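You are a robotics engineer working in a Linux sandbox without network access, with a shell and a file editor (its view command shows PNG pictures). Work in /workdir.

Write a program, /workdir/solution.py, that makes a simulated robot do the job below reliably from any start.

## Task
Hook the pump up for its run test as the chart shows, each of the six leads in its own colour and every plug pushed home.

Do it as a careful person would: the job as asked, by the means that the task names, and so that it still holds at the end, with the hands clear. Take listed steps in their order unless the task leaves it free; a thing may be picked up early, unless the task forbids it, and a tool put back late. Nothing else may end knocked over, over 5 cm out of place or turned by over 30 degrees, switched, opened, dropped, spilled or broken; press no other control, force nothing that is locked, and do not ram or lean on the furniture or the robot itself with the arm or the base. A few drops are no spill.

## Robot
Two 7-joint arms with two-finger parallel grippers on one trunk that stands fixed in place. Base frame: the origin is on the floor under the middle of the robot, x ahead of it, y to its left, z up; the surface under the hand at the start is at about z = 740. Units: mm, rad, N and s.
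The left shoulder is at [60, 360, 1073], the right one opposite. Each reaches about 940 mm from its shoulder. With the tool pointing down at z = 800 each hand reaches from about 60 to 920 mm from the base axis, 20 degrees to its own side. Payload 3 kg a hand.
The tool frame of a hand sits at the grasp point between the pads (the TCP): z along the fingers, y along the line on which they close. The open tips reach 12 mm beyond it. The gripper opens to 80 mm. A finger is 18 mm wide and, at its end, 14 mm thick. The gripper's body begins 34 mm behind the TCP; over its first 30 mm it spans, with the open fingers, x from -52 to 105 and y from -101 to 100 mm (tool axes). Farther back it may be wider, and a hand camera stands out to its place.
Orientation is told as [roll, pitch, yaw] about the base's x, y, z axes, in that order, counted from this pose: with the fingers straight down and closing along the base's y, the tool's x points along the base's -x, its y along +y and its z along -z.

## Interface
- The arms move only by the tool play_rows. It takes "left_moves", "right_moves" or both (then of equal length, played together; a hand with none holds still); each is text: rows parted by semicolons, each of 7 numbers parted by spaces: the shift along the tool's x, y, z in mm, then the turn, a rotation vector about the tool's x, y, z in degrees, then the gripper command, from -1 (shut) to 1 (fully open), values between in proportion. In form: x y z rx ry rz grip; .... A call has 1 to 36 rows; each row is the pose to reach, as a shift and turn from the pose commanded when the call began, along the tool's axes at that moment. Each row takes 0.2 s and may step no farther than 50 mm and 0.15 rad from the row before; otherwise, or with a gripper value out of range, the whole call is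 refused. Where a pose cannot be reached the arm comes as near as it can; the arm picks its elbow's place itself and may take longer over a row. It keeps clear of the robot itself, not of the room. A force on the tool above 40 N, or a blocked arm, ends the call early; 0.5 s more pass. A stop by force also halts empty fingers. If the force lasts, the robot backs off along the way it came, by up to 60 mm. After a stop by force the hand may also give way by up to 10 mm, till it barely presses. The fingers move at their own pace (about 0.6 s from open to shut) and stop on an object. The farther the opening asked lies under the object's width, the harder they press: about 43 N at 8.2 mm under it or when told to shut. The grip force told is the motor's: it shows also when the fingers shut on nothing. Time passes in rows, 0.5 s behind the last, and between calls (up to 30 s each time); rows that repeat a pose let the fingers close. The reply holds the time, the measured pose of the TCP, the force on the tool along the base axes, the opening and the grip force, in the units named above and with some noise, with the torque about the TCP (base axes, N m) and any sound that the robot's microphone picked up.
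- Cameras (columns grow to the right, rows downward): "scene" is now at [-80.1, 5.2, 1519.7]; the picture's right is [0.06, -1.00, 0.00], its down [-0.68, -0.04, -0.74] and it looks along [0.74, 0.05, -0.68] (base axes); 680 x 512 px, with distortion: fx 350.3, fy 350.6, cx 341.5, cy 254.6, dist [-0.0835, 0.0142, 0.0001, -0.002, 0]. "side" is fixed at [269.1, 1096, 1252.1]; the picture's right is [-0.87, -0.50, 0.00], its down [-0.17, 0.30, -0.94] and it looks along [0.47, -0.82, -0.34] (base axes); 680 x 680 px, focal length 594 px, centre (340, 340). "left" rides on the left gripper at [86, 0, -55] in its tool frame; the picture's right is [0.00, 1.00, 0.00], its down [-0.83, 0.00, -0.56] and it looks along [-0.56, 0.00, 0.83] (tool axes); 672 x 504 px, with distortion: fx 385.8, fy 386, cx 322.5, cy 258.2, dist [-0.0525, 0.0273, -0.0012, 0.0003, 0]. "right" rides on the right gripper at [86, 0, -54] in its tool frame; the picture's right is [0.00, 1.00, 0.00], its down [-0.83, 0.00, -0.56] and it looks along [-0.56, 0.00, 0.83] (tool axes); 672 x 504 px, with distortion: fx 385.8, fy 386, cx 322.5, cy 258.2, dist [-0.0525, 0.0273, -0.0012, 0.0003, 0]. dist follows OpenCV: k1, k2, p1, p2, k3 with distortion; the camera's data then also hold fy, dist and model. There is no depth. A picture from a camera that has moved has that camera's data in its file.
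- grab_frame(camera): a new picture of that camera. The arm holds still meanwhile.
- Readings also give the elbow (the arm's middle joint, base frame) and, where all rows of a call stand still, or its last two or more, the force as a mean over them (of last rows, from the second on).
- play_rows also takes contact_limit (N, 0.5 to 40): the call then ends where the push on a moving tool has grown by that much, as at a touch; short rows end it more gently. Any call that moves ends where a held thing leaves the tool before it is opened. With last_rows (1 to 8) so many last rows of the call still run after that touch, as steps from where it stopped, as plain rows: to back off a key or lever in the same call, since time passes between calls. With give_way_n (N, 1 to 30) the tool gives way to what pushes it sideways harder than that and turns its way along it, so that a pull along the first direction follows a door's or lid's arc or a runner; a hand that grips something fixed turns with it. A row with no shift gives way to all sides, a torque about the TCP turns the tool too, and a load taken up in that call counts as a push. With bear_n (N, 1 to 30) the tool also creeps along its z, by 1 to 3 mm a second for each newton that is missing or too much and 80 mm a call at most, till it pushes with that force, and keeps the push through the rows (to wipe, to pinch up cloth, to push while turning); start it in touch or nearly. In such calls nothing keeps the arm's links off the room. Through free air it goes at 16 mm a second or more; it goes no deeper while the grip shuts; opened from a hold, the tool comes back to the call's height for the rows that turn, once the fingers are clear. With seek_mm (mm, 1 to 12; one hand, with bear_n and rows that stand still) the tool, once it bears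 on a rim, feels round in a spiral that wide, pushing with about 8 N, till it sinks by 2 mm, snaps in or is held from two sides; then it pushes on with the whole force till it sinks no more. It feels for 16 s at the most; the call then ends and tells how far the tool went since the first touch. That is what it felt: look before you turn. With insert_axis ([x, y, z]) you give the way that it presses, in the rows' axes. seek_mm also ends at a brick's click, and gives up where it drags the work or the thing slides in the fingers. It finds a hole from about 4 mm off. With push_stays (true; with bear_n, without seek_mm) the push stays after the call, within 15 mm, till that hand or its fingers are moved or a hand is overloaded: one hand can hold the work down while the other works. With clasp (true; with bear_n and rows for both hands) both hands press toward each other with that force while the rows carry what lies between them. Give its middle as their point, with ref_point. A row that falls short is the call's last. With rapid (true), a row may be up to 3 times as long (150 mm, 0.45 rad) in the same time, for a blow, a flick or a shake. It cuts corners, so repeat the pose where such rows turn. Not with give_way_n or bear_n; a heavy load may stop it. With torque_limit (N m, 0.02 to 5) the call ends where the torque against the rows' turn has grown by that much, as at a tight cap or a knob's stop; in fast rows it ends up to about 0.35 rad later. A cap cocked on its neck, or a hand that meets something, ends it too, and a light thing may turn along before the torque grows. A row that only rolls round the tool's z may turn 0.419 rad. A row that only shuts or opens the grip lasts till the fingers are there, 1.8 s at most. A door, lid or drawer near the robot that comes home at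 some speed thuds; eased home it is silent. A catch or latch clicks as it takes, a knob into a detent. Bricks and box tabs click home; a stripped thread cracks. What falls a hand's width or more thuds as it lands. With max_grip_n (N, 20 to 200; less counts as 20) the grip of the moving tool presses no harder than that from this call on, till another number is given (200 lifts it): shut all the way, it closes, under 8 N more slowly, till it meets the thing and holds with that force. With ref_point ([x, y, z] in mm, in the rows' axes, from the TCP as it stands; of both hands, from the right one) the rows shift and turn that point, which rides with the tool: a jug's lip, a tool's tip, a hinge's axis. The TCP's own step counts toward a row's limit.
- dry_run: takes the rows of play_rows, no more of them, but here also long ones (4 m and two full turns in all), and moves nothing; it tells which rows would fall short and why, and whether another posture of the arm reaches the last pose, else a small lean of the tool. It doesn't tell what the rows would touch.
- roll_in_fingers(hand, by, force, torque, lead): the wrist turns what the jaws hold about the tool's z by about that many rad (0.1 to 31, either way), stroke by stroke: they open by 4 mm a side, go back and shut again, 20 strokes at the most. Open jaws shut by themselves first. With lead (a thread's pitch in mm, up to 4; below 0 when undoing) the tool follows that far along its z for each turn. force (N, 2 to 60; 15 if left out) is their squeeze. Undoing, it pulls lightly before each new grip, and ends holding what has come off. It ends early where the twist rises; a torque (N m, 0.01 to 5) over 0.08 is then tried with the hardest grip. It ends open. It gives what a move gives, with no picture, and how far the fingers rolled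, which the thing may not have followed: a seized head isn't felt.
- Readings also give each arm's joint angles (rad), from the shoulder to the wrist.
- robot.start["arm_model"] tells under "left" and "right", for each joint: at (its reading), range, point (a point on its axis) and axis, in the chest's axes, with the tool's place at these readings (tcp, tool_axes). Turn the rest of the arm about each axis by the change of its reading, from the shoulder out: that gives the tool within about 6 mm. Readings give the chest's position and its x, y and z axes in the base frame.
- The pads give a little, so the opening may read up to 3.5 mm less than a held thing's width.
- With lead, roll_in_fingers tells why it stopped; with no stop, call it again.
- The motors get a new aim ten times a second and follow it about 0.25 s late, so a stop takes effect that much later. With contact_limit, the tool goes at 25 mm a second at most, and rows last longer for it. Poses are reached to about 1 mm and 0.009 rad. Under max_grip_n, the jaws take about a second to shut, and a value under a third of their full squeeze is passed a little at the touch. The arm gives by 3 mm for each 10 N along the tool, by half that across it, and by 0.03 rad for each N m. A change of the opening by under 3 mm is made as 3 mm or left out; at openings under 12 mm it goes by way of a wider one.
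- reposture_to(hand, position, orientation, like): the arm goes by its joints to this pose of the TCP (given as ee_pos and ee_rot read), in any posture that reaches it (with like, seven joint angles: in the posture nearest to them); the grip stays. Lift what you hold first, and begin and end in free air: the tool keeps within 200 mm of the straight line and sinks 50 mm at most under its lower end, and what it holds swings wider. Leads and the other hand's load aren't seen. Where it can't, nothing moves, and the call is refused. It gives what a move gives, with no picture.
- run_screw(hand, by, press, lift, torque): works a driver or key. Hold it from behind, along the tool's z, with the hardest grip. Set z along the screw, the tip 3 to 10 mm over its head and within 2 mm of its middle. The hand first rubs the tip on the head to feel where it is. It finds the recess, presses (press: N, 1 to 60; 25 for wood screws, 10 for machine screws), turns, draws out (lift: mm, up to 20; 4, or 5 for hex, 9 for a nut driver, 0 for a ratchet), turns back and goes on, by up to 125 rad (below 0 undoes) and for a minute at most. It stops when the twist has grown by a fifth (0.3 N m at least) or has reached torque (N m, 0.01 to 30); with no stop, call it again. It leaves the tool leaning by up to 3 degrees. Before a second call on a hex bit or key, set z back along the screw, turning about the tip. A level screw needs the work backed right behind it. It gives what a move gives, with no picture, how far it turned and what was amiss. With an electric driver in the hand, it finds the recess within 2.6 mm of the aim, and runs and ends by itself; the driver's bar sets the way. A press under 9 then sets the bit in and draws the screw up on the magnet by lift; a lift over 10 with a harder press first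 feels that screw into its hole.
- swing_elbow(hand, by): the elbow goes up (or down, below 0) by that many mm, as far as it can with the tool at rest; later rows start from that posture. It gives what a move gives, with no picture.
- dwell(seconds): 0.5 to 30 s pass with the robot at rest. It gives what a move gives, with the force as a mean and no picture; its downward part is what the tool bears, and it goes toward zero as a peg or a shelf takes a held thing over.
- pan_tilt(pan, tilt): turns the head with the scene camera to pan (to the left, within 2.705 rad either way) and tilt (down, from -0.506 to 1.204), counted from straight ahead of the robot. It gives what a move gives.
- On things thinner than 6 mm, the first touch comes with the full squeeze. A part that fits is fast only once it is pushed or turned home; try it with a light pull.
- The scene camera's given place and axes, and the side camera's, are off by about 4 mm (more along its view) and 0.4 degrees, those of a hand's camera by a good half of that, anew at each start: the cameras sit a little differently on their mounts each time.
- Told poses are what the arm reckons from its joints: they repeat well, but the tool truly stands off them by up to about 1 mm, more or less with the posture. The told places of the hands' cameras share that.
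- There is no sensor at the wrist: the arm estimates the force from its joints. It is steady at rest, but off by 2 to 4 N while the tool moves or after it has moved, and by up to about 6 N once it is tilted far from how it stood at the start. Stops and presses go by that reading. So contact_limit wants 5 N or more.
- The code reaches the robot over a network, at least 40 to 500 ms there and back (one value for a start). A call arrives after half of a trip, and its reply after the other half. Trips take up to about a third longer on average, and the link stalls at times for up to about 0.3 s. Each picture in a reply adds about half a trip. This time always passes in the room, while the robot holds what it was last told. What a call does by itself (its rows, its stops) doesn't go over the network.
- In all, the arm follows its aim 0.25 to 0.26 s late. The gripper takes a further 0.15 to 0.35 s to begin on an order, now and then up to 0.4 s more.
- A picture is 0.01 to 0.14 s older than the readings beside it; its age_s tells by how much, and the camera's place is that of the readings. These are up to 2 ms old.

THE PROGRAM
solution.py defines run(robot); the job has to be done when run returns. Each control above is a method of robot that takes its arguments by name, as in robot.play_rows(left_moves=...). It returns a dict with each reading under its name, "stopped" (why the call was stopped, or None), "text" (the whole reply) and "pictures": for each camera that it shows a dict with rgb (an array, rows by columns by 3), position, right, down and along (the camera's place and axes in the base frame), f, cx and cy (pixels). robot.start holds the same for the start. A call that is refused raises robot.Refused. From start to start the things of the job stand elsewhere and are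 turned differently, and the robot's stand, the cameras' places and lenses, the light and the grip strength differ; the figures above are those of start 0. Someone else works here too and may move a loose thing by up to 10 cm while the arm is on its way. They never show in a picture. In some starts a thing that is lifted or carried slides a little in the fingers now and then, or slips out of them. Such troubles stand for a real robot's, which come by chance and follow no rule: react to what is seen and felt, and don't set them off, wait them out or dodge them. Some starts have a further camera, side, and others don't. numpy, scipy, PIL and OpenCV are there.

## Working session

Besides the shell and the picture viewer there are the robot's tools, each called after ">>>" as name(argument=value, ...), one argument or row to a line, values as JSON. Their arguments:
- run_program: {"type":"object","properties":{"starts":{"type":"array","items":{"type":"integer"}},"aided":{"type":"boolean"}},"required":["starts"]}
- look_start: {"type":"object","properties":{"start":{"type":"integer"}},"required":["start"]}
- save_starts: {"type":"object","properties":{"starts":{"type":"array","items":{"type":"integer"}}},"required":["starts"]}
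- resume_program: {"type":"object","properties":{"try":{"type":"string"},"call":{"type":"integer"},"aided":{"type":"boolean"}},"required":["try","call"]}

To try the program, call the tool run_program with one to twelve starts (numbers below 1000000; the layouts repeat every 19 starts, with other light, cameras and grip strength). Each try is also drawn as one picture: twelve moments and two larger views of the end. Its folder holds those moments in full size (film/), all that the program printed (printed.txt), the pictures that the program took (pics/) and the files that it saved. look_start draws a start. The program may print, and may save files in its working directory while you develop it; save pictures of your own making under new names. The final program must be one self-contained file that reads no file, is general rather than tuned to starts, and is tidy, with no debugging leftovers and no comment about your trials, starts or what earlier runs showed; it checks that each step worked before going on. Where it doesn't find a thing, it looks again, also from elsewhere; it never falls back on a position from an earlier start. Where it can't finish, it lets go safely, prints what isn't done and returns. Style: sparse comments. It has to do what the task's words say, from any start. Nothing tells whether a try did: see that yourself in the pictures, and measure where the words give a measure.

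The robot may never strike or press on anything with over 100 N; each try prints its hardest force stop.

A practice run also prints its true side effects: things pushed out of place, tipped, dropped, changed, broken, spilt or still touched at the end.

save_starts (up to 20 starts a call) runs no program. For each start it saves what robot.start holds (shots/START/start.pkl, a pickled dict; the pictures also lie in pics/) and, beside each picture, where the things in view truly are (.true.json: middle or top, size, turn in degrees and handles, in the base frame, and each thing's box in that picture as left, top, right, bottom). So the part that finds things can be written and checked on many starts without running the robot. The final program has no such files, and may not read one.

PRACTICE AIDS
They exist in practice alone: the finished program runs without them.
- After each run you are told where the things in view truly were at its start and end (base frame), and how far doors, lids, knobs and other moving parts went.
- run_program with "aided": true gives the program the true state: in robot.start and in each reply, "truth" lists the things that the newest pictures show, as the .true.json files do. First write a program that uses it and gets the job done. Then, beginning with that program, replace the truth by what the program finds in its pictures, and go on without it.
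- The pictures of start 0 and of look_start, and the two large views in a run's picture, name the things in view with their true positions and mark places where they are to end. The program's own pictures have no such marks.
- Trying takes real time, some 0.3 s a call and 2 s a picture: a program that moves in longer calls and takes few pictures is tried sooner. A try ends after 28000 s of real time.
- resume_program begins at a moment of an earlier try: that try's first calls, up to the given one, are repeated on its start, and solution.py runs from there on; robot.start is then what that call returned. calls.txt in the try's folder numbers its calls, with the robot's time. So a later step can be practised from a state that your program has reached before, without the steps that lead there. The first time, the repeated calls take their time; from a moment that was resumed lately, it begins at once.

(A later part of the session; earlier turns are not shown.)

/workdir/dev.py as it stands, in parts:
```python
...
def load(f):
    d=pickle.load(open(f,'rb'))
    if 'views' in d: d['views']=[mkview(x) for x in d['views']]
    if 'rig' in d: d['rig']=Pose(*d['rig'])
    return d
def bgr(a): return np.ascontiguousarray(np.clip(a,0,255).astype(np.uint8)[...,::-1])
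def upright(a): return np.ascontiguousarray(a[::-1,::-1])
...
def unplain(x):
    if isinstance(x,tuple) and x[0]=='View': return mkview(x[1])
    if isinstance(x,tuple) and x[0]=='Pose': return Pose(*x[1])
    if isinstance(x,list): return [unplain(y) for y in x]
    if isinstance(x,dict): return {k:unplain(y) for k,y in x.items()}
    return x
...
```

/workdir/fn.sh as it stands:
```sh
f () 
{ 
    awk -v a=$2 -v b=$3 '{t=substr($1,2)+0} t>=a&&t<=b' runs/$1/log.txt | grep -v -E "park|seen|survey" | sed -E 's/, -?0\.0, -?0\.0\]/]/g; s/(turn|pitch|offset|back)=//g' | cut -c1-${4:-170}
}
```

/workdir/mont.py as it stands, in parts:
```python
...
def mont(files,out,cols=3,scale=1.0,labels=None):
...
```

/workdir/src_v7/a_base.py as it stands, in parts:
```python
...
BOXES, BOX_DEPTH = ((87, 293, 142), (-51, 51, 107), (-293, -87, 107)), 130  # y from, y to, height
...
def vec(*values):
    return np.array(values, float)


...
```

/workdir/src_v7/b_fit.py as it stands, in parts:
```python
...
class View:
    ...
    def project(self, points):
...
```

View /workdir/runs/024_start29/film.png

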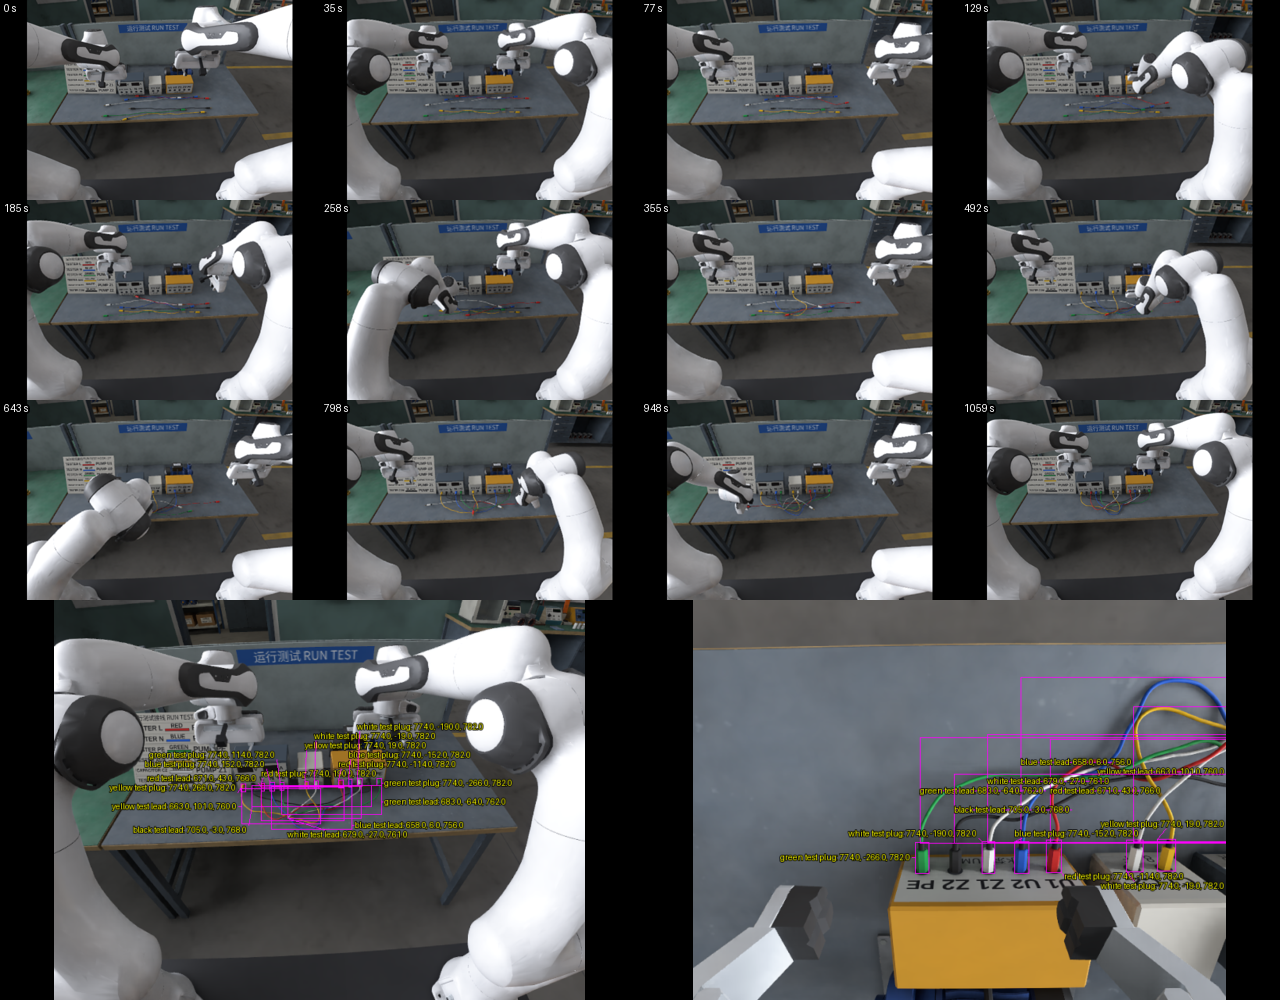

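>>> run_program(
  starts=[48,19,22,23,26,27,28,24],
)

```text
start 48: the program ran to its end; ended at 949 s after 781 calls; force stops 1, the hardest at 40 N; side effects: none; picture: runs/025_start48/film.png
truly, at the start (base frame, mm): red test lead middle [744.0, -126.0, 743.0]; red test plug middle [774.0, 152.0, 746.0], turned -6.0 degrees; red test plug middle [714.0, -404.0, 746.0], turned 174.0 degrees; blue test lead middle [740.0, -42.0, 746.0]; blue test plug middle [736.0, 236.0, 746.0], turned -173.0 degrees; blue test plug middle [738.0, -320.0, 746.0], turned 7.0 degrees; green test lead middle [593.0, 83.0, 743.0]; green test plug middle [580.0, 362.0, 746.0], turned 3.0 degrees; green test plug middle [608.0, -196.0, 746.0], turned -177.0 degrees; yellow test lead middle [576.0, -53.0, 743.0]; yellow test plug middle [540.0, 221.0, 746.0], turned 22.0 degrees; yellow test plug middle [576.0, -332.0, 746.0], turned 179.0 degrees; white test lead middle [718.0, 92.0, 743.0]; white test plug middle [685.0, 369.0, 746.0], turned 9.0 degrees; white test plug middle [733.0, -186.0, 747.0], turned 178.0 degrees; black test lead middle [627.0, -103.0, 743.0]
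truly, at the end (base frame, mm): red test lead middle [712.0, -10.0, 767.0]; red test plug middle [774.0, 190.0, 782.0], turned -90.0 degrees; red test plug middle [775.0, -114.0, 782.0], turned -90.0 degrees; blue test lead middle [654.0, -8.0, 756.0]; blue test plug middle [774.0, 152.0, 782.0], turned 89.0 degrees; blue test plug middle [774.0, -152.0, 782.0], turned 91.0 degrees; green test lead middle [676.0, -52.0, 765.0]; green test plug middle [774.0, 114.0, 782.0], turned -90.0 degrees; green test plug middle [774.0, -265.0, 782.0], turned -90.0 degrees; yellow test lead middle [667.0, 92.0, 762.0]; yellow test plug middle [774.0, 266.0, 782.0], turned -90.0 degrees; yellow test plug middle [774.0, 19.0, 782.0], turned -90.0 degrees; white test lead middle [650.0, -110.0, 759.0]; white test plug middle [774.0, -19.0, 782.0], turned -90.0 degrees; white test plug middle [774.0, -190.0, 782.0], turned -90.0 degrees; black test lead middle [712.0, -5.0, 759.0]
Trying anew: the fingers didn't close on the plug
Trying anew: the fingers didn't close on the plug
Trying anew: the fingers didn't close on the plug
Trying anew: the plug sat badly in the fingers
All six leads are plugged home.

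start 19: the program ran to its end; ended at 1116 s after 678 calls; force stops 0; side effects: none; picture: runs/025_start19/film.png
truly, at the start (base frame, mm): red test lead middle [734.0, -70.0, 744.0]; red test plug middle [754.0, 209.0, 746.0], turned -1.0 degrees; red test plug middle [714.0, -348.0, 746.0], turned 175.0 degrees; blue test lead middle [750.0, 48.0, 743.0]; blue test plug middle [731.0, 326.0, 746.0], turned 2.0 degrees; blue test plug middle [771.0, -230.0, 746.0], turned -177.0 degrees; green test lead middle [619.0, 114.0, 743.0]; green test plug middle [620.0, 394.0, 746.0], turned 0.0 degrees; green test plug middle [619.0, -165.0, 746.0], turned 180.0 degrees; yellow test lead middle [588.0, -33.0, 743.0]; yellow test plug middle [572.0, 246.0, 746.0], turned 3.0 degrees; yellow test plug middle [604.0, -312.0, 746.0], turned -177.0 degrees; white test lead middle [712.0, 120.0, 743.0]; white test plug middle [749.0, 397.0, 746.0], turned -7.0 degrees; white test plug middle [674.0, -156.0, 746.0], turned 172.0 degrees; black test lead middle [677.0, 24.0, 744.0]
truly, at the end (base frame, mm): red test lead middle [658.0, 23.0, 755.0]; red test plug middle [774.0, 190.0, 782.0], turned -91.0 degrees; red test plug middle [775.0, -114.0, 782.0], turned -90.0 degrees; blue test lead middle [653.0, 3.0, 758.0]; blue test plug middle [774.0, 152.0, 782.0], turned -90.0 degrees; blue test plug middle [775.0, -152.0, 782.0], turned -90.0 degrees; green test lead middle [667.0, -75.0, 767.0]; green test plug middle [774.0, 114.0, 782.0], turned 90.0 degrees; green test plug middle [774.0, -266.0, 782.0], turned -91.0 degrees; yellow test lead middle [667.0, 91.0, 763.0]; yellow test plug middle [774.0, 266.0, 782.0], turned -90.0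 degrees; yellow test plug middle [774.0, 19.0, 782.0], turned -90.0 degrees; white test lead middle [690.0, -31.0, 765.0]; white test plug middle [774.0, -19.0, 782.0], turned 90.0 degrees; white test plug middle [774.0, -190.0, 782.0], turned 90.0 degrees; black test lead middle [705.0, 0.0, 759.0]
Trying anew: stopped in row 6 (left hand): the force on the tool changed by as much as was asked; the commanded pose now lies on the row's line, as far along as the tool got
All six leads are plugged home.

start 22: the program ran to its end; ended at 721 s after 553 calls; force stops 0; side effects: none; picture: runs/025_start22/film.png
truly, at the start (base frame, mm): red test lead middle [746.0, -151.0, 743.0]; red test plug middle [763.0, 128.0, 746.0], turned -6.0 degrees; red test plug middle [733.0, -430.0, 746.0], turned 177.0 degrees; blue test lead middle [753.0, 128.0, 743.0]; blue test plug middle [723.0, 405.0, 746.0], turned 5.0 degrees; blue test plug middle [768.0, -148.0, 746.0], turned 168.0 degrees; green test lead middle [584.0, 42.0, 743.0]; green test plug middle [570.0, 321.0, 746.0], turned 5.0 degrees; green test plug middle [593.0, -237.0, 746.0], turned 179.0 degrees; yellow test lead middle [572.0, -57.0, 743.0]; yellow test plug middle [556.0, 222.0, 746.0], turned 8.0 degrees; yellow test plug middle [578.0, -336.0, 746.0], turned -179.0 degrees; white test lead middle [662.0, 43.0, 744.0]; white test plug middle [666.0, 323.0, 746.0], turned 0.0 degrees; white test plug middle [616.0, -229.0, 746.0], turned 158.0 degrees; black test lead middle [661.0, -106.0, 743.0]
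truly, at the end (base frame, mm): red test lead middle [651.0, 23.0, 756.0]; red test plug middle [774.0, 190.0, 782.0], turned -90.0 degrees; red test plug middle [774.0, -114.0, 782.0], turned -90.0 degrees; blue test lead middle [650.0, 11.0, 757.0]; blue test plug middle [774.0, 152.0, 782.0], turned -90.0 degrees; blue test plug middle [774.0, -152.0, 782.0], turned -90.0 degrees; green test lead middle [666.0, -72.0, 765.0]; green test plug middle [774.0, 114.0, 782.0], turned -90.0 degrees; green test plug middle [775.0, -266.0, 782.0], turned -90.0 degrees; yellow test lead middle [644.0, 125.0, 758.0]; yellow test plug middle [774.0, 266.0, 782.0], turned -90.0 degrees; yellow test plug middle [774.0, 19.0, 782.0], turned -90.0 degrees; white test lead middle [668.0, -37.0, 759.0]; white test plug middle [774.0, -19.0, 782.0], turned -90.0 degrees; white test plug middle [774.0, -190.0, 782.0], turned -89.0 degrees; black test lead middle [721.0, -6.0, 762.0]
Trying anew: the fingers didn't close on the plug
All six leads are plugged home.

start 23: the program ran to its end; ended at 851 s after 654 calls; force stops 0; side effects: none; picture: runs/025_start23/film.png
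truly, at the start (base frame, mm): red test lead middle [757.0, -118.0, 743.0]; red test plug middle [737.0, 161.0, 746.0], turned 6.0 degrees; red test plug middle [770.0, -397.0, 746.0], turned -177.0 degrees; blue test lead middle [727.0, 97.0, 743.0]; blue test plug middle [730.0, 375.0, 746.0], turned -1.0 degrees; blue test plug middle [724.0, -181.0, 746.0], turned -177.0 degrees; green test lead middle [589.0, 57.0, 743.0]; green test plug middle [579.0, 335.0, 746.0], turned 2.0 degrees; green test plug middle [599.0, -222.0, 746.0], turned -179.0 degrees; yellow test lead middle [594.0, -158.0, 733.0]; yellow test plug middle [526.0, 7.0, 607.0], turned 14.0 degrees; yellow test plug middle [672.0, -415.0, 746.0], turned -171.0 degrees; white test lead middle [718.0, 162.0, 744.0]; white test plug middle [697.0, 440.0, 746.0], turned 3.0 degrees; white test plug middle [734.0, -112.0, 746.0], turned 171.0 degrees; black test lead middle [645.0, -46.0, 743.0]
truly, at the end (base frame, mm): red test lead middle [677.0, 16.0, 763.0]; red test plug middle [774.0, 190.0, 782.0], turned -90.0 degrees; red test plug middle [774.0, -114.0, 782.0], turned -90.0 degrees; blue test lead middle [684.0, 17.0, 757.0]; blue test plug middle [774.0, 152.0, 782.0], turned -90.0 degrees; blue test plug middle [774.0, -152.0, 782.0], turned -89.0 degrees; green test lead middle [670.0, -61.0, 763.0]; green test plug middle [774.0, 114.0, 782.0], turned -90.0 degrees; green test plug middle [774.0, -266.0, 782.0], turned -90.0 degrees; yellow test lead middle [643.0, 123.0, 761.0]; yellow test plug middle [774.0, 266.0, 782.0], turned 89.0 degrees; yellow test plug middle [774.0, 19.0, 782.0], turned 91.0 degrees; white test lead middle [653.0, -81.0, 756.0]; white test plug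 middle [774.0, -19.0, 782.0], turned -90.0 degrees; white test plug middle [774.0, -190.0, 782.0], turned 90.0 degrees; black test lead middle [700.0, -2.0, 761.0]
All six leads are plugged home.

start 26: the program ran to its end; ended at 997 s after 644 calls; force stops 0; side effects: none; picture: runs/025_start26/film.png
truly, at the start (base frame, mm): red test lead middle [768.0, 2.0, 744.0]; red test plug middle [755.0, 280.0, 746.0], turned 2.0 degrees; red test plug middle [775.0, -278.0, 746.0], turned -179.0 degrees; blue test lead middle [764.0, 83.0, 743.0]; blue test plug middle [785.0, 362.0, 746.0], turned -5.0 degrees; blue test plug middle [763.0, -195.0, 746.0], turned -175.0 degrees; green test lead middle [606.0, 55.0, 743.0]; green test plug middle [613.0, 335.0, 746.0], turned -1.0 degrees; green test plug middle [600.0, -224.0, 746.0], turned 179.0 degrees; yellow test lead middle [580.0, -16.0, 743.0]; yellow test plug middle [574.0, 264.0, 746.0], turned 1.0 degrees; yellow test plug middle [586.0, -295.0, 746.0], turned -179.0 degrees; white test lead middle [737.0, -74.0, 743.0]; white test plug middle [745.0, 206.0, 746.0], turned -2.0 degrees; white test plug middle [729.0, -354.0, 746.0], turned 180.0 degrees; black test lead middle [655.0, -65.0, 743.0]
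truly, at the end (base frame, mm): red test lead middle [683.0, 38.0, 758.0]; red test plug middle [774.0, 190.0, 782.0], turned -90.0 degrees; red test plug middle [774.0, -114.0, 782.0], turned -90.0 degrees; blue test lead middle [685.0, -7.0, 754.0]; blue test plug middle [774.0, 152.0, 782.0], turned -91.0 degrees; blue test plug middle [774.0, -152.0, 782.0], turned -90.0 degrees; green test lead middle [692.0, -59.0, 768.0]; green test plug middle [774.0, 114.0, 782.0], turned 68.0 degrees; green test plug middle [774.0, -266.0, 782.0], turned 90.0 degrees; yellow test lead middle [656.0, 108.0, 759.0]; yellow test plug middle [774.0, 266.0, 782.0], turned -90.0 degrees; yellow test plug middle [773.0, 19.0, 782.0], turned -90.0 degrees; white test lead middle [692.0, -94.0, 764.0]; white test plug middle [774.0, -19.0, 782.0], turned -91.0 degrees; white test plug middle [774.0, -190.0, 782.0], turned -90.0 degrees; black test lead middle [709.0, -6.0, 762.0]
Trying anew: the plug sat badly in the fingers
All six leads are plugged home.

start 27: the program ran to its end; ended at 1062 s after 624 calls; force stops 0; side effects: none; picture: runs/025_start27/film.png
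truly, at the start (base frame, mm): red test lead middle [692.0, -83.0, 743.0]; red test plug middle [692.0, 197.0, 746.0], turned 0.0 degrees; red test plug middle [693.0, -362.0, 746.0], turned -180.0 degrees; blue test lead middle [725.0, 186.0, 744.0]; blue test plug middle [759.0, 462.0, 746.0], turned -4.0 degrees; blue test plug middle [701.0, -85.0, 747.0], turned -171.0 degrees; green test lead middle [647.0, 200.0, 743.0]; green test plug middle [678.0, 478.0, 746.0], turned -6.0 degrees; green test plug middle [616.0, -77.0, 746.0], turned 174.0 degrees; yellow test lead middle [586.0, 5.0, 743.0]; yellow test plug middle [590.0, 285.0, 746.0], turned -1.0 degrees; yellow test plug middle [582.0, -274.0, 746.0], turned 179.0 degrees; white test lead middle [731.0, 43.0, 744.0]; white test plug middle [733.0, 319.0, 746.0], turned -6.0 degrees; white test plug middle [712.0, -233.0, 746.0], turned -180.0 degrees; black test lead middle [645.0, -37.0, 743.0]
truly, at the end (base frame, mm): red test lead middle [671.0, 86.0, 761.0]; red test plug middle [774.0, 240.0, 782.0], turned -90.0 degrees; red test plug middle [774.0, -64.0, 782.0], turned -90.0 degrees; blue test lead middle [673.0, 85.0, 757.0]; blue test plug middle [774.0, 202.0, 782.0], turned -90.0 degrees; blue test plug middle [774.0, -102.0, 782.0], turned -90.0 degrees; green test lead middle [687.0, -1.0, 759.0]; green test plug middle [774.0, 164.0, 782.0], turned -90.0 degrees; green test plug middle [774.0, -215.0, 782.0], turned -90.0 degrees; yellow test lead middle [644.0, 175.0, 757.0]; yellow test plug middle [774.0, 316.0, 782.0], turned -90.0 degrees; yellow test plug middle [774.0, 69.0, 782.0], turned -90.0 degrees; white test lead middle [680.0, -19.0, 770.0]; white test plug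 middle [774.0, 31.0, 782.0], turned -90.0 degrees; white test plug middle [774.0, -140.0, 782.0], turned 90.0 degrees; black test lead middle [698.0, 48.0, 764.0]
Trying anew: the plug sat badly in the fingers
All six leads are plugged home.

start 28: the program ran to its end; ended at 884 s after 673 calls; force stops 2, the hardest at 40 N; side effects: none; picture: runs/025_start28/film.png
truly, at the start (base frame, mm): red test lead middle [761.0, -152.0, 743.0]; red test plug middle [777.0, 127.0, 746.0], turned -2.0 degrees; red test plug middle [751.0, -431.0, 746.0], turned 178.0 degrees; blue test lead middle [762.0, 126.0, 743.0]; blue test plug middle [776.0, 405.0, 746.0], turned -3.0 degrees; blue test plug middle [750.0, -153.0, 746.0], turned 177.0 degrees; green test lead middle [569.0, 48.0, 743.0]; green test plug middle [572.0, 328.0, 746.0], turned -1.0 degrees; green test plug middle [566.0, -231.0, 746.0], turned 179.0 degrees; yellow test lead middle [582.0, -102.0, 743.0]; yellow test plug middle [591.0, 178.0, 746.0], turned -2.0 degrees; yellow test plug middle [574.0, -381.0, 746.0], turned 178.0 degrees; white test lead middle [710.0, 8.0, 744.0]; white test plug middle [688.0, 286.0, 746.0], turned 5.0 degrees; white test plug middle [738.0, -269.0, 746.0], turned -175.0 degrees; black test lead middle [709.0, -24.0, 743.0]
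truly, at the end (base frame, mm): red test lead middle [672.0, 21.0, 760.0]; red test plug middle [774.0, 190.0, 782.0], turned 90.0 degrees; red test plug middle [774.0, -114.0, 782.0], turned -90.0 degrees; blue test lead middle [686.0, 36.0, 762.0]; blue test plug middle [774.0, 152.0, 782.0], turned -90.0 degrees; blue test plug middle [774.0, -152.0, 782.0], turned 77.0 degrees; green test lead middle [667.0, -74.0, 759.0]; green test plug middle [774.0, 114.0, 782.0], turned -90.0 degrees; green test plug middle [774.0, -266.0, 782.0], turned -90.0 degrees; yellow test lead middle [666.0, 89.0, 761.0]; yellow test plug middle [774.0, 266.0, 782.0], turned -90.0 degrees; yellow test plug middle [774.0, 19.0, 782.0], turned -90.0 degrees; white test lead middle [674.0, -41.0, 759.0]; white test plug middle [773.0, -19.0, 782.0], turned -90.0 degrees; white test plug middle [774.0, -190.0, 782.0], turned -90.0 degrees; black test lead middle [716.0, -4.0, 761.0]
Trying anew: stopped in row 7 (left hand): the held thing left the tool; the commanded pose is now the measured one
All six leads are plugged home.

start 24: the program ran to its end; ended at 1243 s after 892 calls; force stops 1, the hardest at 46 N; side effects: none; picture: runs/025_start24/film.png
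truly, at the start (base frame, mm): red test lead middle [769.0, -76.0, 744.0]; red test plug middle [778.0, 202.0, 747.0], turned -1.0 degrees; red test plug middle [767.0, -356.0, 746.0], turned 180.0 degrees; blue test lead middle [761.0, 153.0, 744.0]; blue test plug middle [762.0, 432.0, 746.0], turned 0.0 degrees; blue test plug middle [760.0, -125.0, 746.0], turned -176.0 degrees; green test lead middle [594.0, 23.0, 743.0]; green test plug middle [577.0, 302.0, 746.0], turned 6.0 degrees; green test plug middle [610.0, -256.0, 746.0], turned -177.0 degrees; yellow test lead middle [581.0, -80.0, 743.0]; yellow test plug middle [564.0, 199.0, 746.0], turned 9.0 degrees; yellow test plug middle [588.0, -359.0, 746.0], turned -179.0 degrees; white test lead middle [735.0, 15.0, 744.0]; white test plug middle [751.0, 294.0, 746.0], turned 1.0 degrees; white test plug middle [711.0, -263.0, 746.0], turned 178.0 degrees; black test lead middle [721.0, 23.0, 743.0]
truly, at the end (base frame, mm): red test lead middle [674.0, 42.0, 770.0]; red test plug middle [774.0, 190.0, 782.0], turned -90.0 degrees; red test plug middle [774.0, -114.0, 782.0], turned -90.0 degrees; blue test lead middle [677.0, 34.0, 761.0]; blue test plug middle [774.0, 152.0, 782.0], turned 90.0 degrees; blue test plug middle [774.0, -152.0, 782.0], turned 90.0 degrees; green test lead middle [668.0, -68.0, 756.0]; green test plug middle [774.0, 114.0, 782.0], turned -90.0 degrees; green test plug middle [774.0, -266.0, 782.0], turned -90.0 degrees; yellow test lead middle [679.0, 133.0, 761.0]; yellow test plug middle [774.0, 266.0, 782.0], turned -90.0 degrees; yellow test plug middle [774.0, 19.0, 782.0], turned -90.0 degrees; white test lead middle [687.0, -28.0, 761.0]; white test plug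 middle [773.0, -19.0, 782.0], turned -91.0 degrees; white test plug middle [774.0, -190.0, 782.0], turned -90.0 degrees; black test lead middle [700.0, 2.0, 764.0]
Trying anew: the plug isn't where it was seen
All six leads are plugged home.
```

```bash
cd /workdir && for s in 48 19 22 23 26 27 28 24; do echo "== $s"; grep -E "look (tester COM|pump Z2)" runs/025_start$s/log.txt | cut -c1-90; grep -E "SETBACK|STOP|PRESS|PARK" runs/025_start$s/log.txt | cut -c1-140 | head -14; done; cat mont.py; ls runs/025_start48 | head -5; ls runs/025_start48/film
```

```text
== 48
[927s c767]   look tester COM 15.30 0.49 True
[945s c779]   look pump Z2 15.99 0.42 True
[190s c208] SETBACK the fingers didn't close on the plug
[218s c234] SETBACK the fingers didn't close on the plug
[246s c260] SETBACK the fingers didn't close on the plug
[436s c420]    STOP stopped in row 1 (right hand): the force on the tool passed its limit at 40 N (the readings are from after the stop); th
[454s c432] PARK [-171.6, -473.4, 14.8][125.0, -29.0, 180.0]
[467s c439] SETBACK the plug sat badly in the fingers
== 19
[1092s c665]   look tester COM 16.06 0.52 True
[1110s c676]   look pump Z2 15.69 0.50 True
[771s c503] SETBACK stopped in row 6 (left hand): the force on the tool changed by as much as was asked; the commanded pose now lies on the 
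== 22
[700s c539]   look tester COM 16.02 0.57 True
[716s c551]   look pump Z2 16.16 0.46 True
[76s c84] SETBACK the fingers didn't close on the plug
== 23
[832s c640]   look tester COM 15.23 0.53 True
[846s c652]   look pump Z2 15.75 0.45 True
== 26
[975s c631]   look tester COM 16.25 0.52 True
[992s c642]   look pump Z2 15.01 0.44 True
[406s c302] PARK [-186.8, 136.0, 14.8][-96.0, -29.0, -180.0]
[418s c308] SETBACK the plug sat badly in the fingers
== 27
[1034s c610]   look tester COM 15.78 0.42 True
[1055s c622]   look pump Z2 15.54 0.40 True
[780s c480] PARK [-179.8, 316.0, 14.8][-96.0, -30.0, 180.0]
[795s c487] SETBACK the plug sat badly in the fingers
== 28
[867s c660]   look tester COM 16.00 0.53 True
[880s c671]   look pump Z2 16.01 0.49 True
[21s c25]    STOP stopped in row 1 (left hand): the force on the tool passed its limit at 40 N (the readings are from after the stop); the c
[136s c135]    STOP stopped in row 7 (left hand): the held thing left the tool; the commanded pose is now the measured one
[138s c135] SETBACK stopped in row 7 (left hand): the held thing left the tool; the commanded pose is now the measured one
[773s c598]    STOP stopped in row 9 (left hand): the force on the tool passed its limit at 40 N (the readings are from after the stop); the
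== 24
[1225s c879]   look tester COM 15.66 0.50 True
[1238s c890]   look pump Z2 16.02 0.48 True
[598s c474] SETBACK the plug isn't where it was seen
[815s c626]    STOP stopped in row 8 (left hand): the force on the tool passed its limit at 46 N (the readings are from after the stop); the
import sys,cv2,numpy as np
def mont(files,out,cols=3,scale=1.0,labels=None):
    ims=[cv2.imread(f) if isinstance(f,str) else f for f in files]
    h=max(i.shape[0] for i in ims);w=max(i.shape[1] for i in ims)
    rows=(len(ims)+cols-1)//cols
    M=np.zeros((rows*h,cols*w,3),np.uint8)
    for k,i in enumerate(ims):
        i=i.copy()
        if labels: cv2.putText(i,str(labels[k]),(5,20),0,0.7,(0,255,255),2)
        M[k//cols*h:k//cols*h+i.shape[0],k%cols*w:k%cols*w+i.shape[1]]=i
    if scale!=1: M=cv2.resize(M,None,fx=scale,fy=scale,interpolation=cv2.INTER_AREA if scale<1 else cv2.INTER_CUBIC)
    cv2.imwrite(out,M)
001_setup.pkl
002_survey.pkl
003_close.pkl
004_survey.pkl
005_close.pkl
00_0s.png
01_36s.png
02_75s.png
03_107s.png
04_154s.png
05_229s.png
06_321s.png
07_440s.png
08_610s.png
09_718s.png
10_839s.png
11_949s.png
```

```bash
cd /workdir && cat dev.py | head -60; cat src/z_dev.py; diff <(cat src/[a-y]_*.py) <(cat src_v7/[a-y]_*.py) && echo same
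```

```text
import glob,pickle,json,sys
exec(''.join(open(f).read() for f in sorted(glob.glob('/workdir/src/[a-y]_*.py'))))
from mont import mont
def note(*a): pass
def keep(*a,**k): return 0
_ARMS=[]
def mkview(d):
    v=View.__new__(View); v.__dict__.update(d); v.rgb=d['rgb'].astype(np.float32); v.tool=Pose(*d['tool']); v.features={}; return v
def load(f):
    d=pickle.load(open(f,'rb'))
    if 'views' in d: d['views']=[mkview(x) for x in d['views']]
    if 'rig' in d: d['rig']=Pose(*d['rig'])
    return d
def bgr(a): return np.ascontiguousarray(np.clip(a,0,255).astype(np.uint8)[...,::-1])
def upright(a): return np.ascontiguousarray(a[::-1,::-1])
def reframe(v,rig):
    v.eye=rig.local(v.eye); v.axes=v.axes@rig.R; v.tool=rig.inverse().then(v.tool); return v
PAL={'red':(0,0,255),'blue':(255,80,0),'green':(0,200,0),'yellow':(0,230,230),'white':(255,255,255),'black':(0,0,0)}
def draw_survey(sv,plugs=(),extra=None):
    im=np.full((*MAP_SHAPE,3),120.)
    im[~sv.seen]=(90,60,90)
    for c,s in sv.scores.items(): im=im*(1-s[...,None])+s[...,None]*np.array(PAL[c])
    im=im.astype(np.uint8)
    def px(p): return tuple(int(round(v)) for v in (p[:2]-MAP_FROM)[::-1])
    for p in plugs:
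        cv2.polylines(im,[np.array([px(q) for q in p.pose.at([(-16,10,0),(16,10,0),(34,0,0),(16,-10,0),(-16,-10,0)])])],True,(255,0,255))
    if extra: extra(im,px)
    return upright(im)
class FakeRobot:
    def __init__(s,start): s.start=start
def start_views(i):
    st=pickle.load(open(f'/workdir/shots/{i}/start.pkl','rb')); arms=Arms(FakeRobot(st))
    for a in arms: a.calibrate(st)
    vs=[a.look(st) for a in arms]; rig=find_rig(vs,740); rig,_=fit_rig(vs,rig,SOCKETS,vec(5,5,1,.01,.01,.5),(8,4,2))
    return [reframe(v,rig) for v in vs],rig
def overlay(v,items,zoom=4,size=(110,90),centre=None,gain=1.0):
    "items: list of (pose,outline)"
    c=v.project(items[0][0].p if centre is None else centre)
    im=cv2.resize(bgr(cv2.getRectSubPix(v.rgb,size,(float(c[0]),float(c[1])))*gain),None,fx=zoom,fy=zoom,interpolation=cv2.INTER_CUBIC)
    o=(np.array(size)*zoom-1)/2
    for k,(pose,outline) in enumerate(items):
        e=outline(v,pose)
        for m in v.project(pose.at((e.start+e.end)/2)):
            cv2.circle(im,tuple(int(round(t)) for t in (m-c)*zoom+o),1,((255,0,255),(255,255,0),(0,255,255))[k%3],-1)
    return upright(im)
def ypr(R):
    r=Rotation.from_matrix(R).as_euler('xyz',degrees=True); return np.array([r[2],-r[1],r[0]]).round(1)
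def unplain(x):
    if isinstance(x,tuple) and x[0]=='View': return mkview(x[1])
    if isinstance(x,tuple) and x[0]=='Pose': return Pose(*x[1])
    if isinstance(x,list): return [unplain(y) for y in x]
    if isinstance(x,dict): return {k:unplain(y) for k,y in x.items()}
    return x
def kept(run,n):
    return unplain(pickle.load(open(glob.glob(f'/workdir/runs/{run}/{n:03d}_*.pkl')[0],'rb')))


import pickle, time, os
_T0 = time.time(); _N = [0]; _ARMS = []
def _vd(v):
    d = dict(v.__dict__); d['features'] = {}; d['rgb'] = d['rgb'].astype(np.uint8); d['tool'] = tuple(d['tool']); return d
def _plain(x):
    if isinstance(x, View): return ('View', _vd(x))
    if isinstance(x, Pose): return ('Pose', tuple(x))
    if isinstance(x, (list, tuple)): return [_plain(y) for y in x]
    if isinstance(x, dict): return {k: _plain(y) for k, y in x.items()}
    return x
def keep(tag, **things):
    _N[0] += 1
    pickle.dump(_plain(things), open(f'{_N[0]:03d}_{tag}.pkl', 'wb'))
    return _N[0]
def ypr(R):
    r = Rotation.from_matrix(R).as_euler('xyz', degrees=True); return np.array([r[2], -r[1], r[0]]).round(1)
def _fmt(x):
    if isinstance(x, Pose): return f'{x.p.round(1).tolist()}{ypr(x.R).tolist()}'
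    if isinstance(x, np.ndarray): return str(x.round(1).tolist())
    if isinstance(x, (float, np.floating)): return f'{x:.2f}'
    return str(x)
_LOG = open('log.txt', 'a', buffering=1)
_CALLS = [0]
def note(*things):
    t = _ARMS[0].readings['time_s'] if _ARMS else 0
    _LOG.write(f'[{t:.0f}s c{_CALLS[0]}] ' + ' '.join(map(_fmt, things)) + '\n')
class Spy:
    def __init__(s, robot): s.robot, s.start, s.Refused, s.truth = robot, robot.start, robot.Refused, None
    def __getattr__(s, name):
        def call(**kw):
            r = getattr(s.robot, name)(**kw); _CALLS[0] += 1
            if r.get('stopped') and 'as much as was asked' not in r['stopped']: note('   STOP', r['stopped'][:200])
            for l in r['text'].split('\n'):
                if l.startswith('heard') and 'snap' not in l: note('  ', l[:80])
            if name == 'dry_run' and 'would fall short' in r['text']: note('   dry:', ' | '.join(l[:150] for l in r['text'].split('\n') if 'fall short' in l))
            if r.get('truth'): s.truth = r['truth']
            return r
        return call
def truth_near(arms, colour, p):
    T = [x for x in (arms.robot.truth or []) if x['name'] == colour + ' test plug']
    if not T: return ''
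    x = min(T, key=lambda x: np.linalg.norm(arms.frame.local(x['centre']) - p))
    return f"TRUTH {arms.frame.local(x['centre']).round(1).tolist()} yaw {x['yaw']} tilt {x['tilt']} {x.get('foot_top_z')}"
same
```

```bash
cd /workdir && cat > t_end.py <<'EOF'
# t_end.py RUN... : last inspection pictures of tester and pump box -> v/a.png
from dev import *
ims,labels=[],[]
for run in sys.argv[1:]:
    fs=sorted(glob.glob(f'/workdir/runs/{run}/*_inspect.pkl'))[-3:]
    row=[]
    for f,(lo,hi,_) in zip(fs,BOXES):
        d=unplain(pickle.load(open(f,'rb'))); v=d['view']
        c=v.project(vec(-15,(lo+hi)/2,42))
        w=420 if hi-lo>150 else 200
        row.append(upright(bgr(cv2.getRectSubPix(v.rgb,(w,130),(float(c[0]),float(c[1])))*1.25)))
    ims.append(np.hstack(row)); labels.append(run[-7:])
mont(ims,'v/a.png',1,1.15,labels)
EOF
python3 t_end.py 025_start48 025_start19 025_start22 025_start23 025_start26 025_start27 025_start28 025_start24
```

```text
(no output)
```

View /workdir/v/a.png

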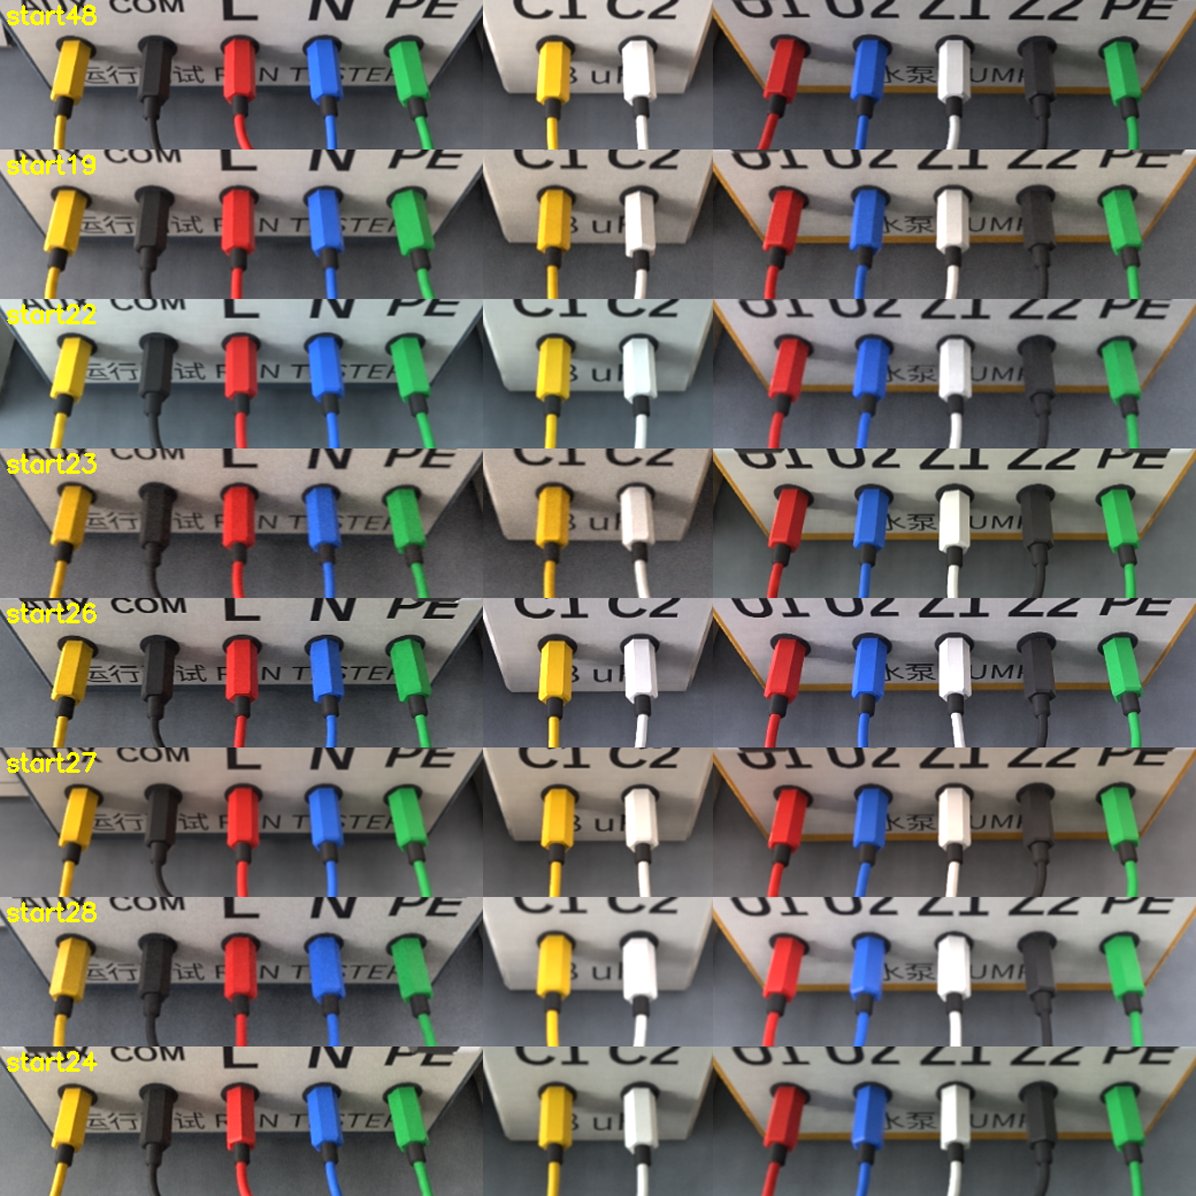

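```bash
cd /workdir && . ./fn.sh; echo 28a; f 025_start28 10 36 190; echo 28b; f 025_start28 745 790 190; echo 24; f 025_start24 790 830 190; echo 48; f 025_start48 415 470 190
```

```text
28a
[15s c22] close 3 [-96.5, 281.3, 6.7][94.3, -0.3, 1.1] 0.96 [-1.2, 0.1, 0.7]
[21s c24] touch -0.31 [-96.3, 278.4, 14.8][-116.7, -31.0, -180.0]
[21s c25]    STOP stopped in row 1 (left hand): the force on the tool passed its limit at 40 N (the readings are from after the stop); the commanded pose is now the measured one
[22s c25] took SkewGrip(-31, 31, 3) rest -0.31 z 1.39 gap 11.30 
[36s c43] RELAY  white right [-46.9, -255.6, 6.0][-82.3] to [-167.0, -264.0, 6.0][-84.0] EndGrip(90, 30, 4)
28b
[751s c585] close 62 [-212.3, 163.6, 7.2][94.0, -0.2, -5.9] 0.98 [0.1, -0.8, 1.2]
[757s c587] touch -0.15 [-211.5, 152.7, 14.9][-86.0, -33.0, 180.0]
[758s c588] took SideGrip(0, 33, 11) rest -0.15 z -0.05 gap 12.20 
[763s c590] mouth [-0.0, 0.6, -0.4] 1.00 F [0.7, -0.6, -0.4]
[763s c590] held 63 [-89.4, 209.1, 55.0][0.5, 1.5, -7.9] 0.75 gap 12.20 
[766s c593] held 64 [-37.3, 266.0, 41.8][-0.4, 0.1, -8.5] 0.77 gap 12.20 
[768s c594] tip [-2.8, -0.5, 0.0] allowed 16.56 pitch 31.28
[770s c595] push 10.50 9 -> 7.76 F 8.10 snap False
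[772s c596] push 20.50 30 -> 9.90 F 29.40 snap False
[773s c598]    STOP stopped in row 9 (left hand): the force on the tool passed its limit at 40 N (the readings are from after the stop); the commanded pose is now the measured one
[775s c598] bear 20 {} -> 11.76 F 1.10 [0.0, 0.1, 1.9] snap False
[779s c601] regrip 11.76 11.30 [-0.2, -0.3, -0.0]
[782s c603] push 20.50 30 -> 15.44 F 18.40 snap True
[786s c606] DONE tester AUX True
[788s c615] RELAY  white left [-147.4, 283.0, 6.0][88.2] to [-185.0, 264.0, 6.0][84.0] SideGrip(0, 0, 0)
24
[797s c616] close 48 [-189.4, 538.5, 6.9][93.8, 0.1, -0.9] 0.85 [-1.2, 0.9, 0.9]
[802s c618] touch 0.72 [-188.7, 527.6, 14.9][-86.2, -33.0, -180.0]
[804s c619] took SideGrip(0, 33, 11) rest 0.72 z 0.72 gap 12.50 
[810s c621] mouth [-0.0, -0.0, 0.6] 1.00 F [-2.1, 2.0, -1.0]
[810s c621] held 49 [-90.1, 247.0, 54.6][0.8, 2.1, -6.6] 0.77 gap 12.00 
[813s c624] held 50 [-38.9, 190.0, 43.3][-0.2, 0.0, -8.7] 0.74 gap 12.00 
[815s c625] tip [-3.5, -0.8, -0.0] allowed 14.45 pitch 30.54
[815s c626]    STOP stopped in row 8 (left hand): the force on the tool passed its limit at 46 N (the readings are from after the stop); the commanded pose is now the measured one
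[817s c626] push 10.50 9 -> 5.15 F 0.20 snap False
[819s c627] bear 9 {} -> 7.89 F 4.10 [-6.7, 2.2, -0.1] snap False
[824s c630] regrip 7.89 11.20 [-0.3, 1.2, -0.2]
[828s c632] push 20.50 30 -> 13.26 F 26.61 snap True
48
[418s c411] PLUG IN white pump Z1 right [-155.2, -164.5, 6.0][-71.2] SideGrip(0, 29, 8) crowded
[429s c415] close 33 [-155.7, -164.7, 8.8][-70.2, -6.0, -0.0] 0.96 [0.1, -0.6, 2.8]
[435s c418] touch 4.24 [-158.4, -157.2, 14.8][109.8, -29.0, 180.0]
[436s c420]    STOP stopped in row 1 (right hand): the force on the tool passed its limit at 40 N (the readings are from after the stop); the commanded pose is now the measured one
[440s c423] close 34 [-155.3, -164.2, 8.9][-67.1, -4.7, 0.1] 0.96 [-0.4, 0.5, 0.0]
[447s c426] touch 3.14 [-158.4, -156.9, 14.8][112.9, -29.0, 180.0]
[448s c427] took SideGrip(0, 29, 8) rest 3.14 z 3.44 gap 12.30 above
[452s c429] mouth [-0.0, -0.1, 0.5] 1.00 F [-3.0, -2.2, 0.4]
[452s c429] held 35 [-91.8, -133.6, 52.7][-0.1, -4.9, 0.4] 0.39 gap 12.30 
[454s c432] PARK [-171.6, -473.4, 14.8][125.0, -29.0, 180.0]
[467s c439] SETBACK the plug sat badly in the fingers
```

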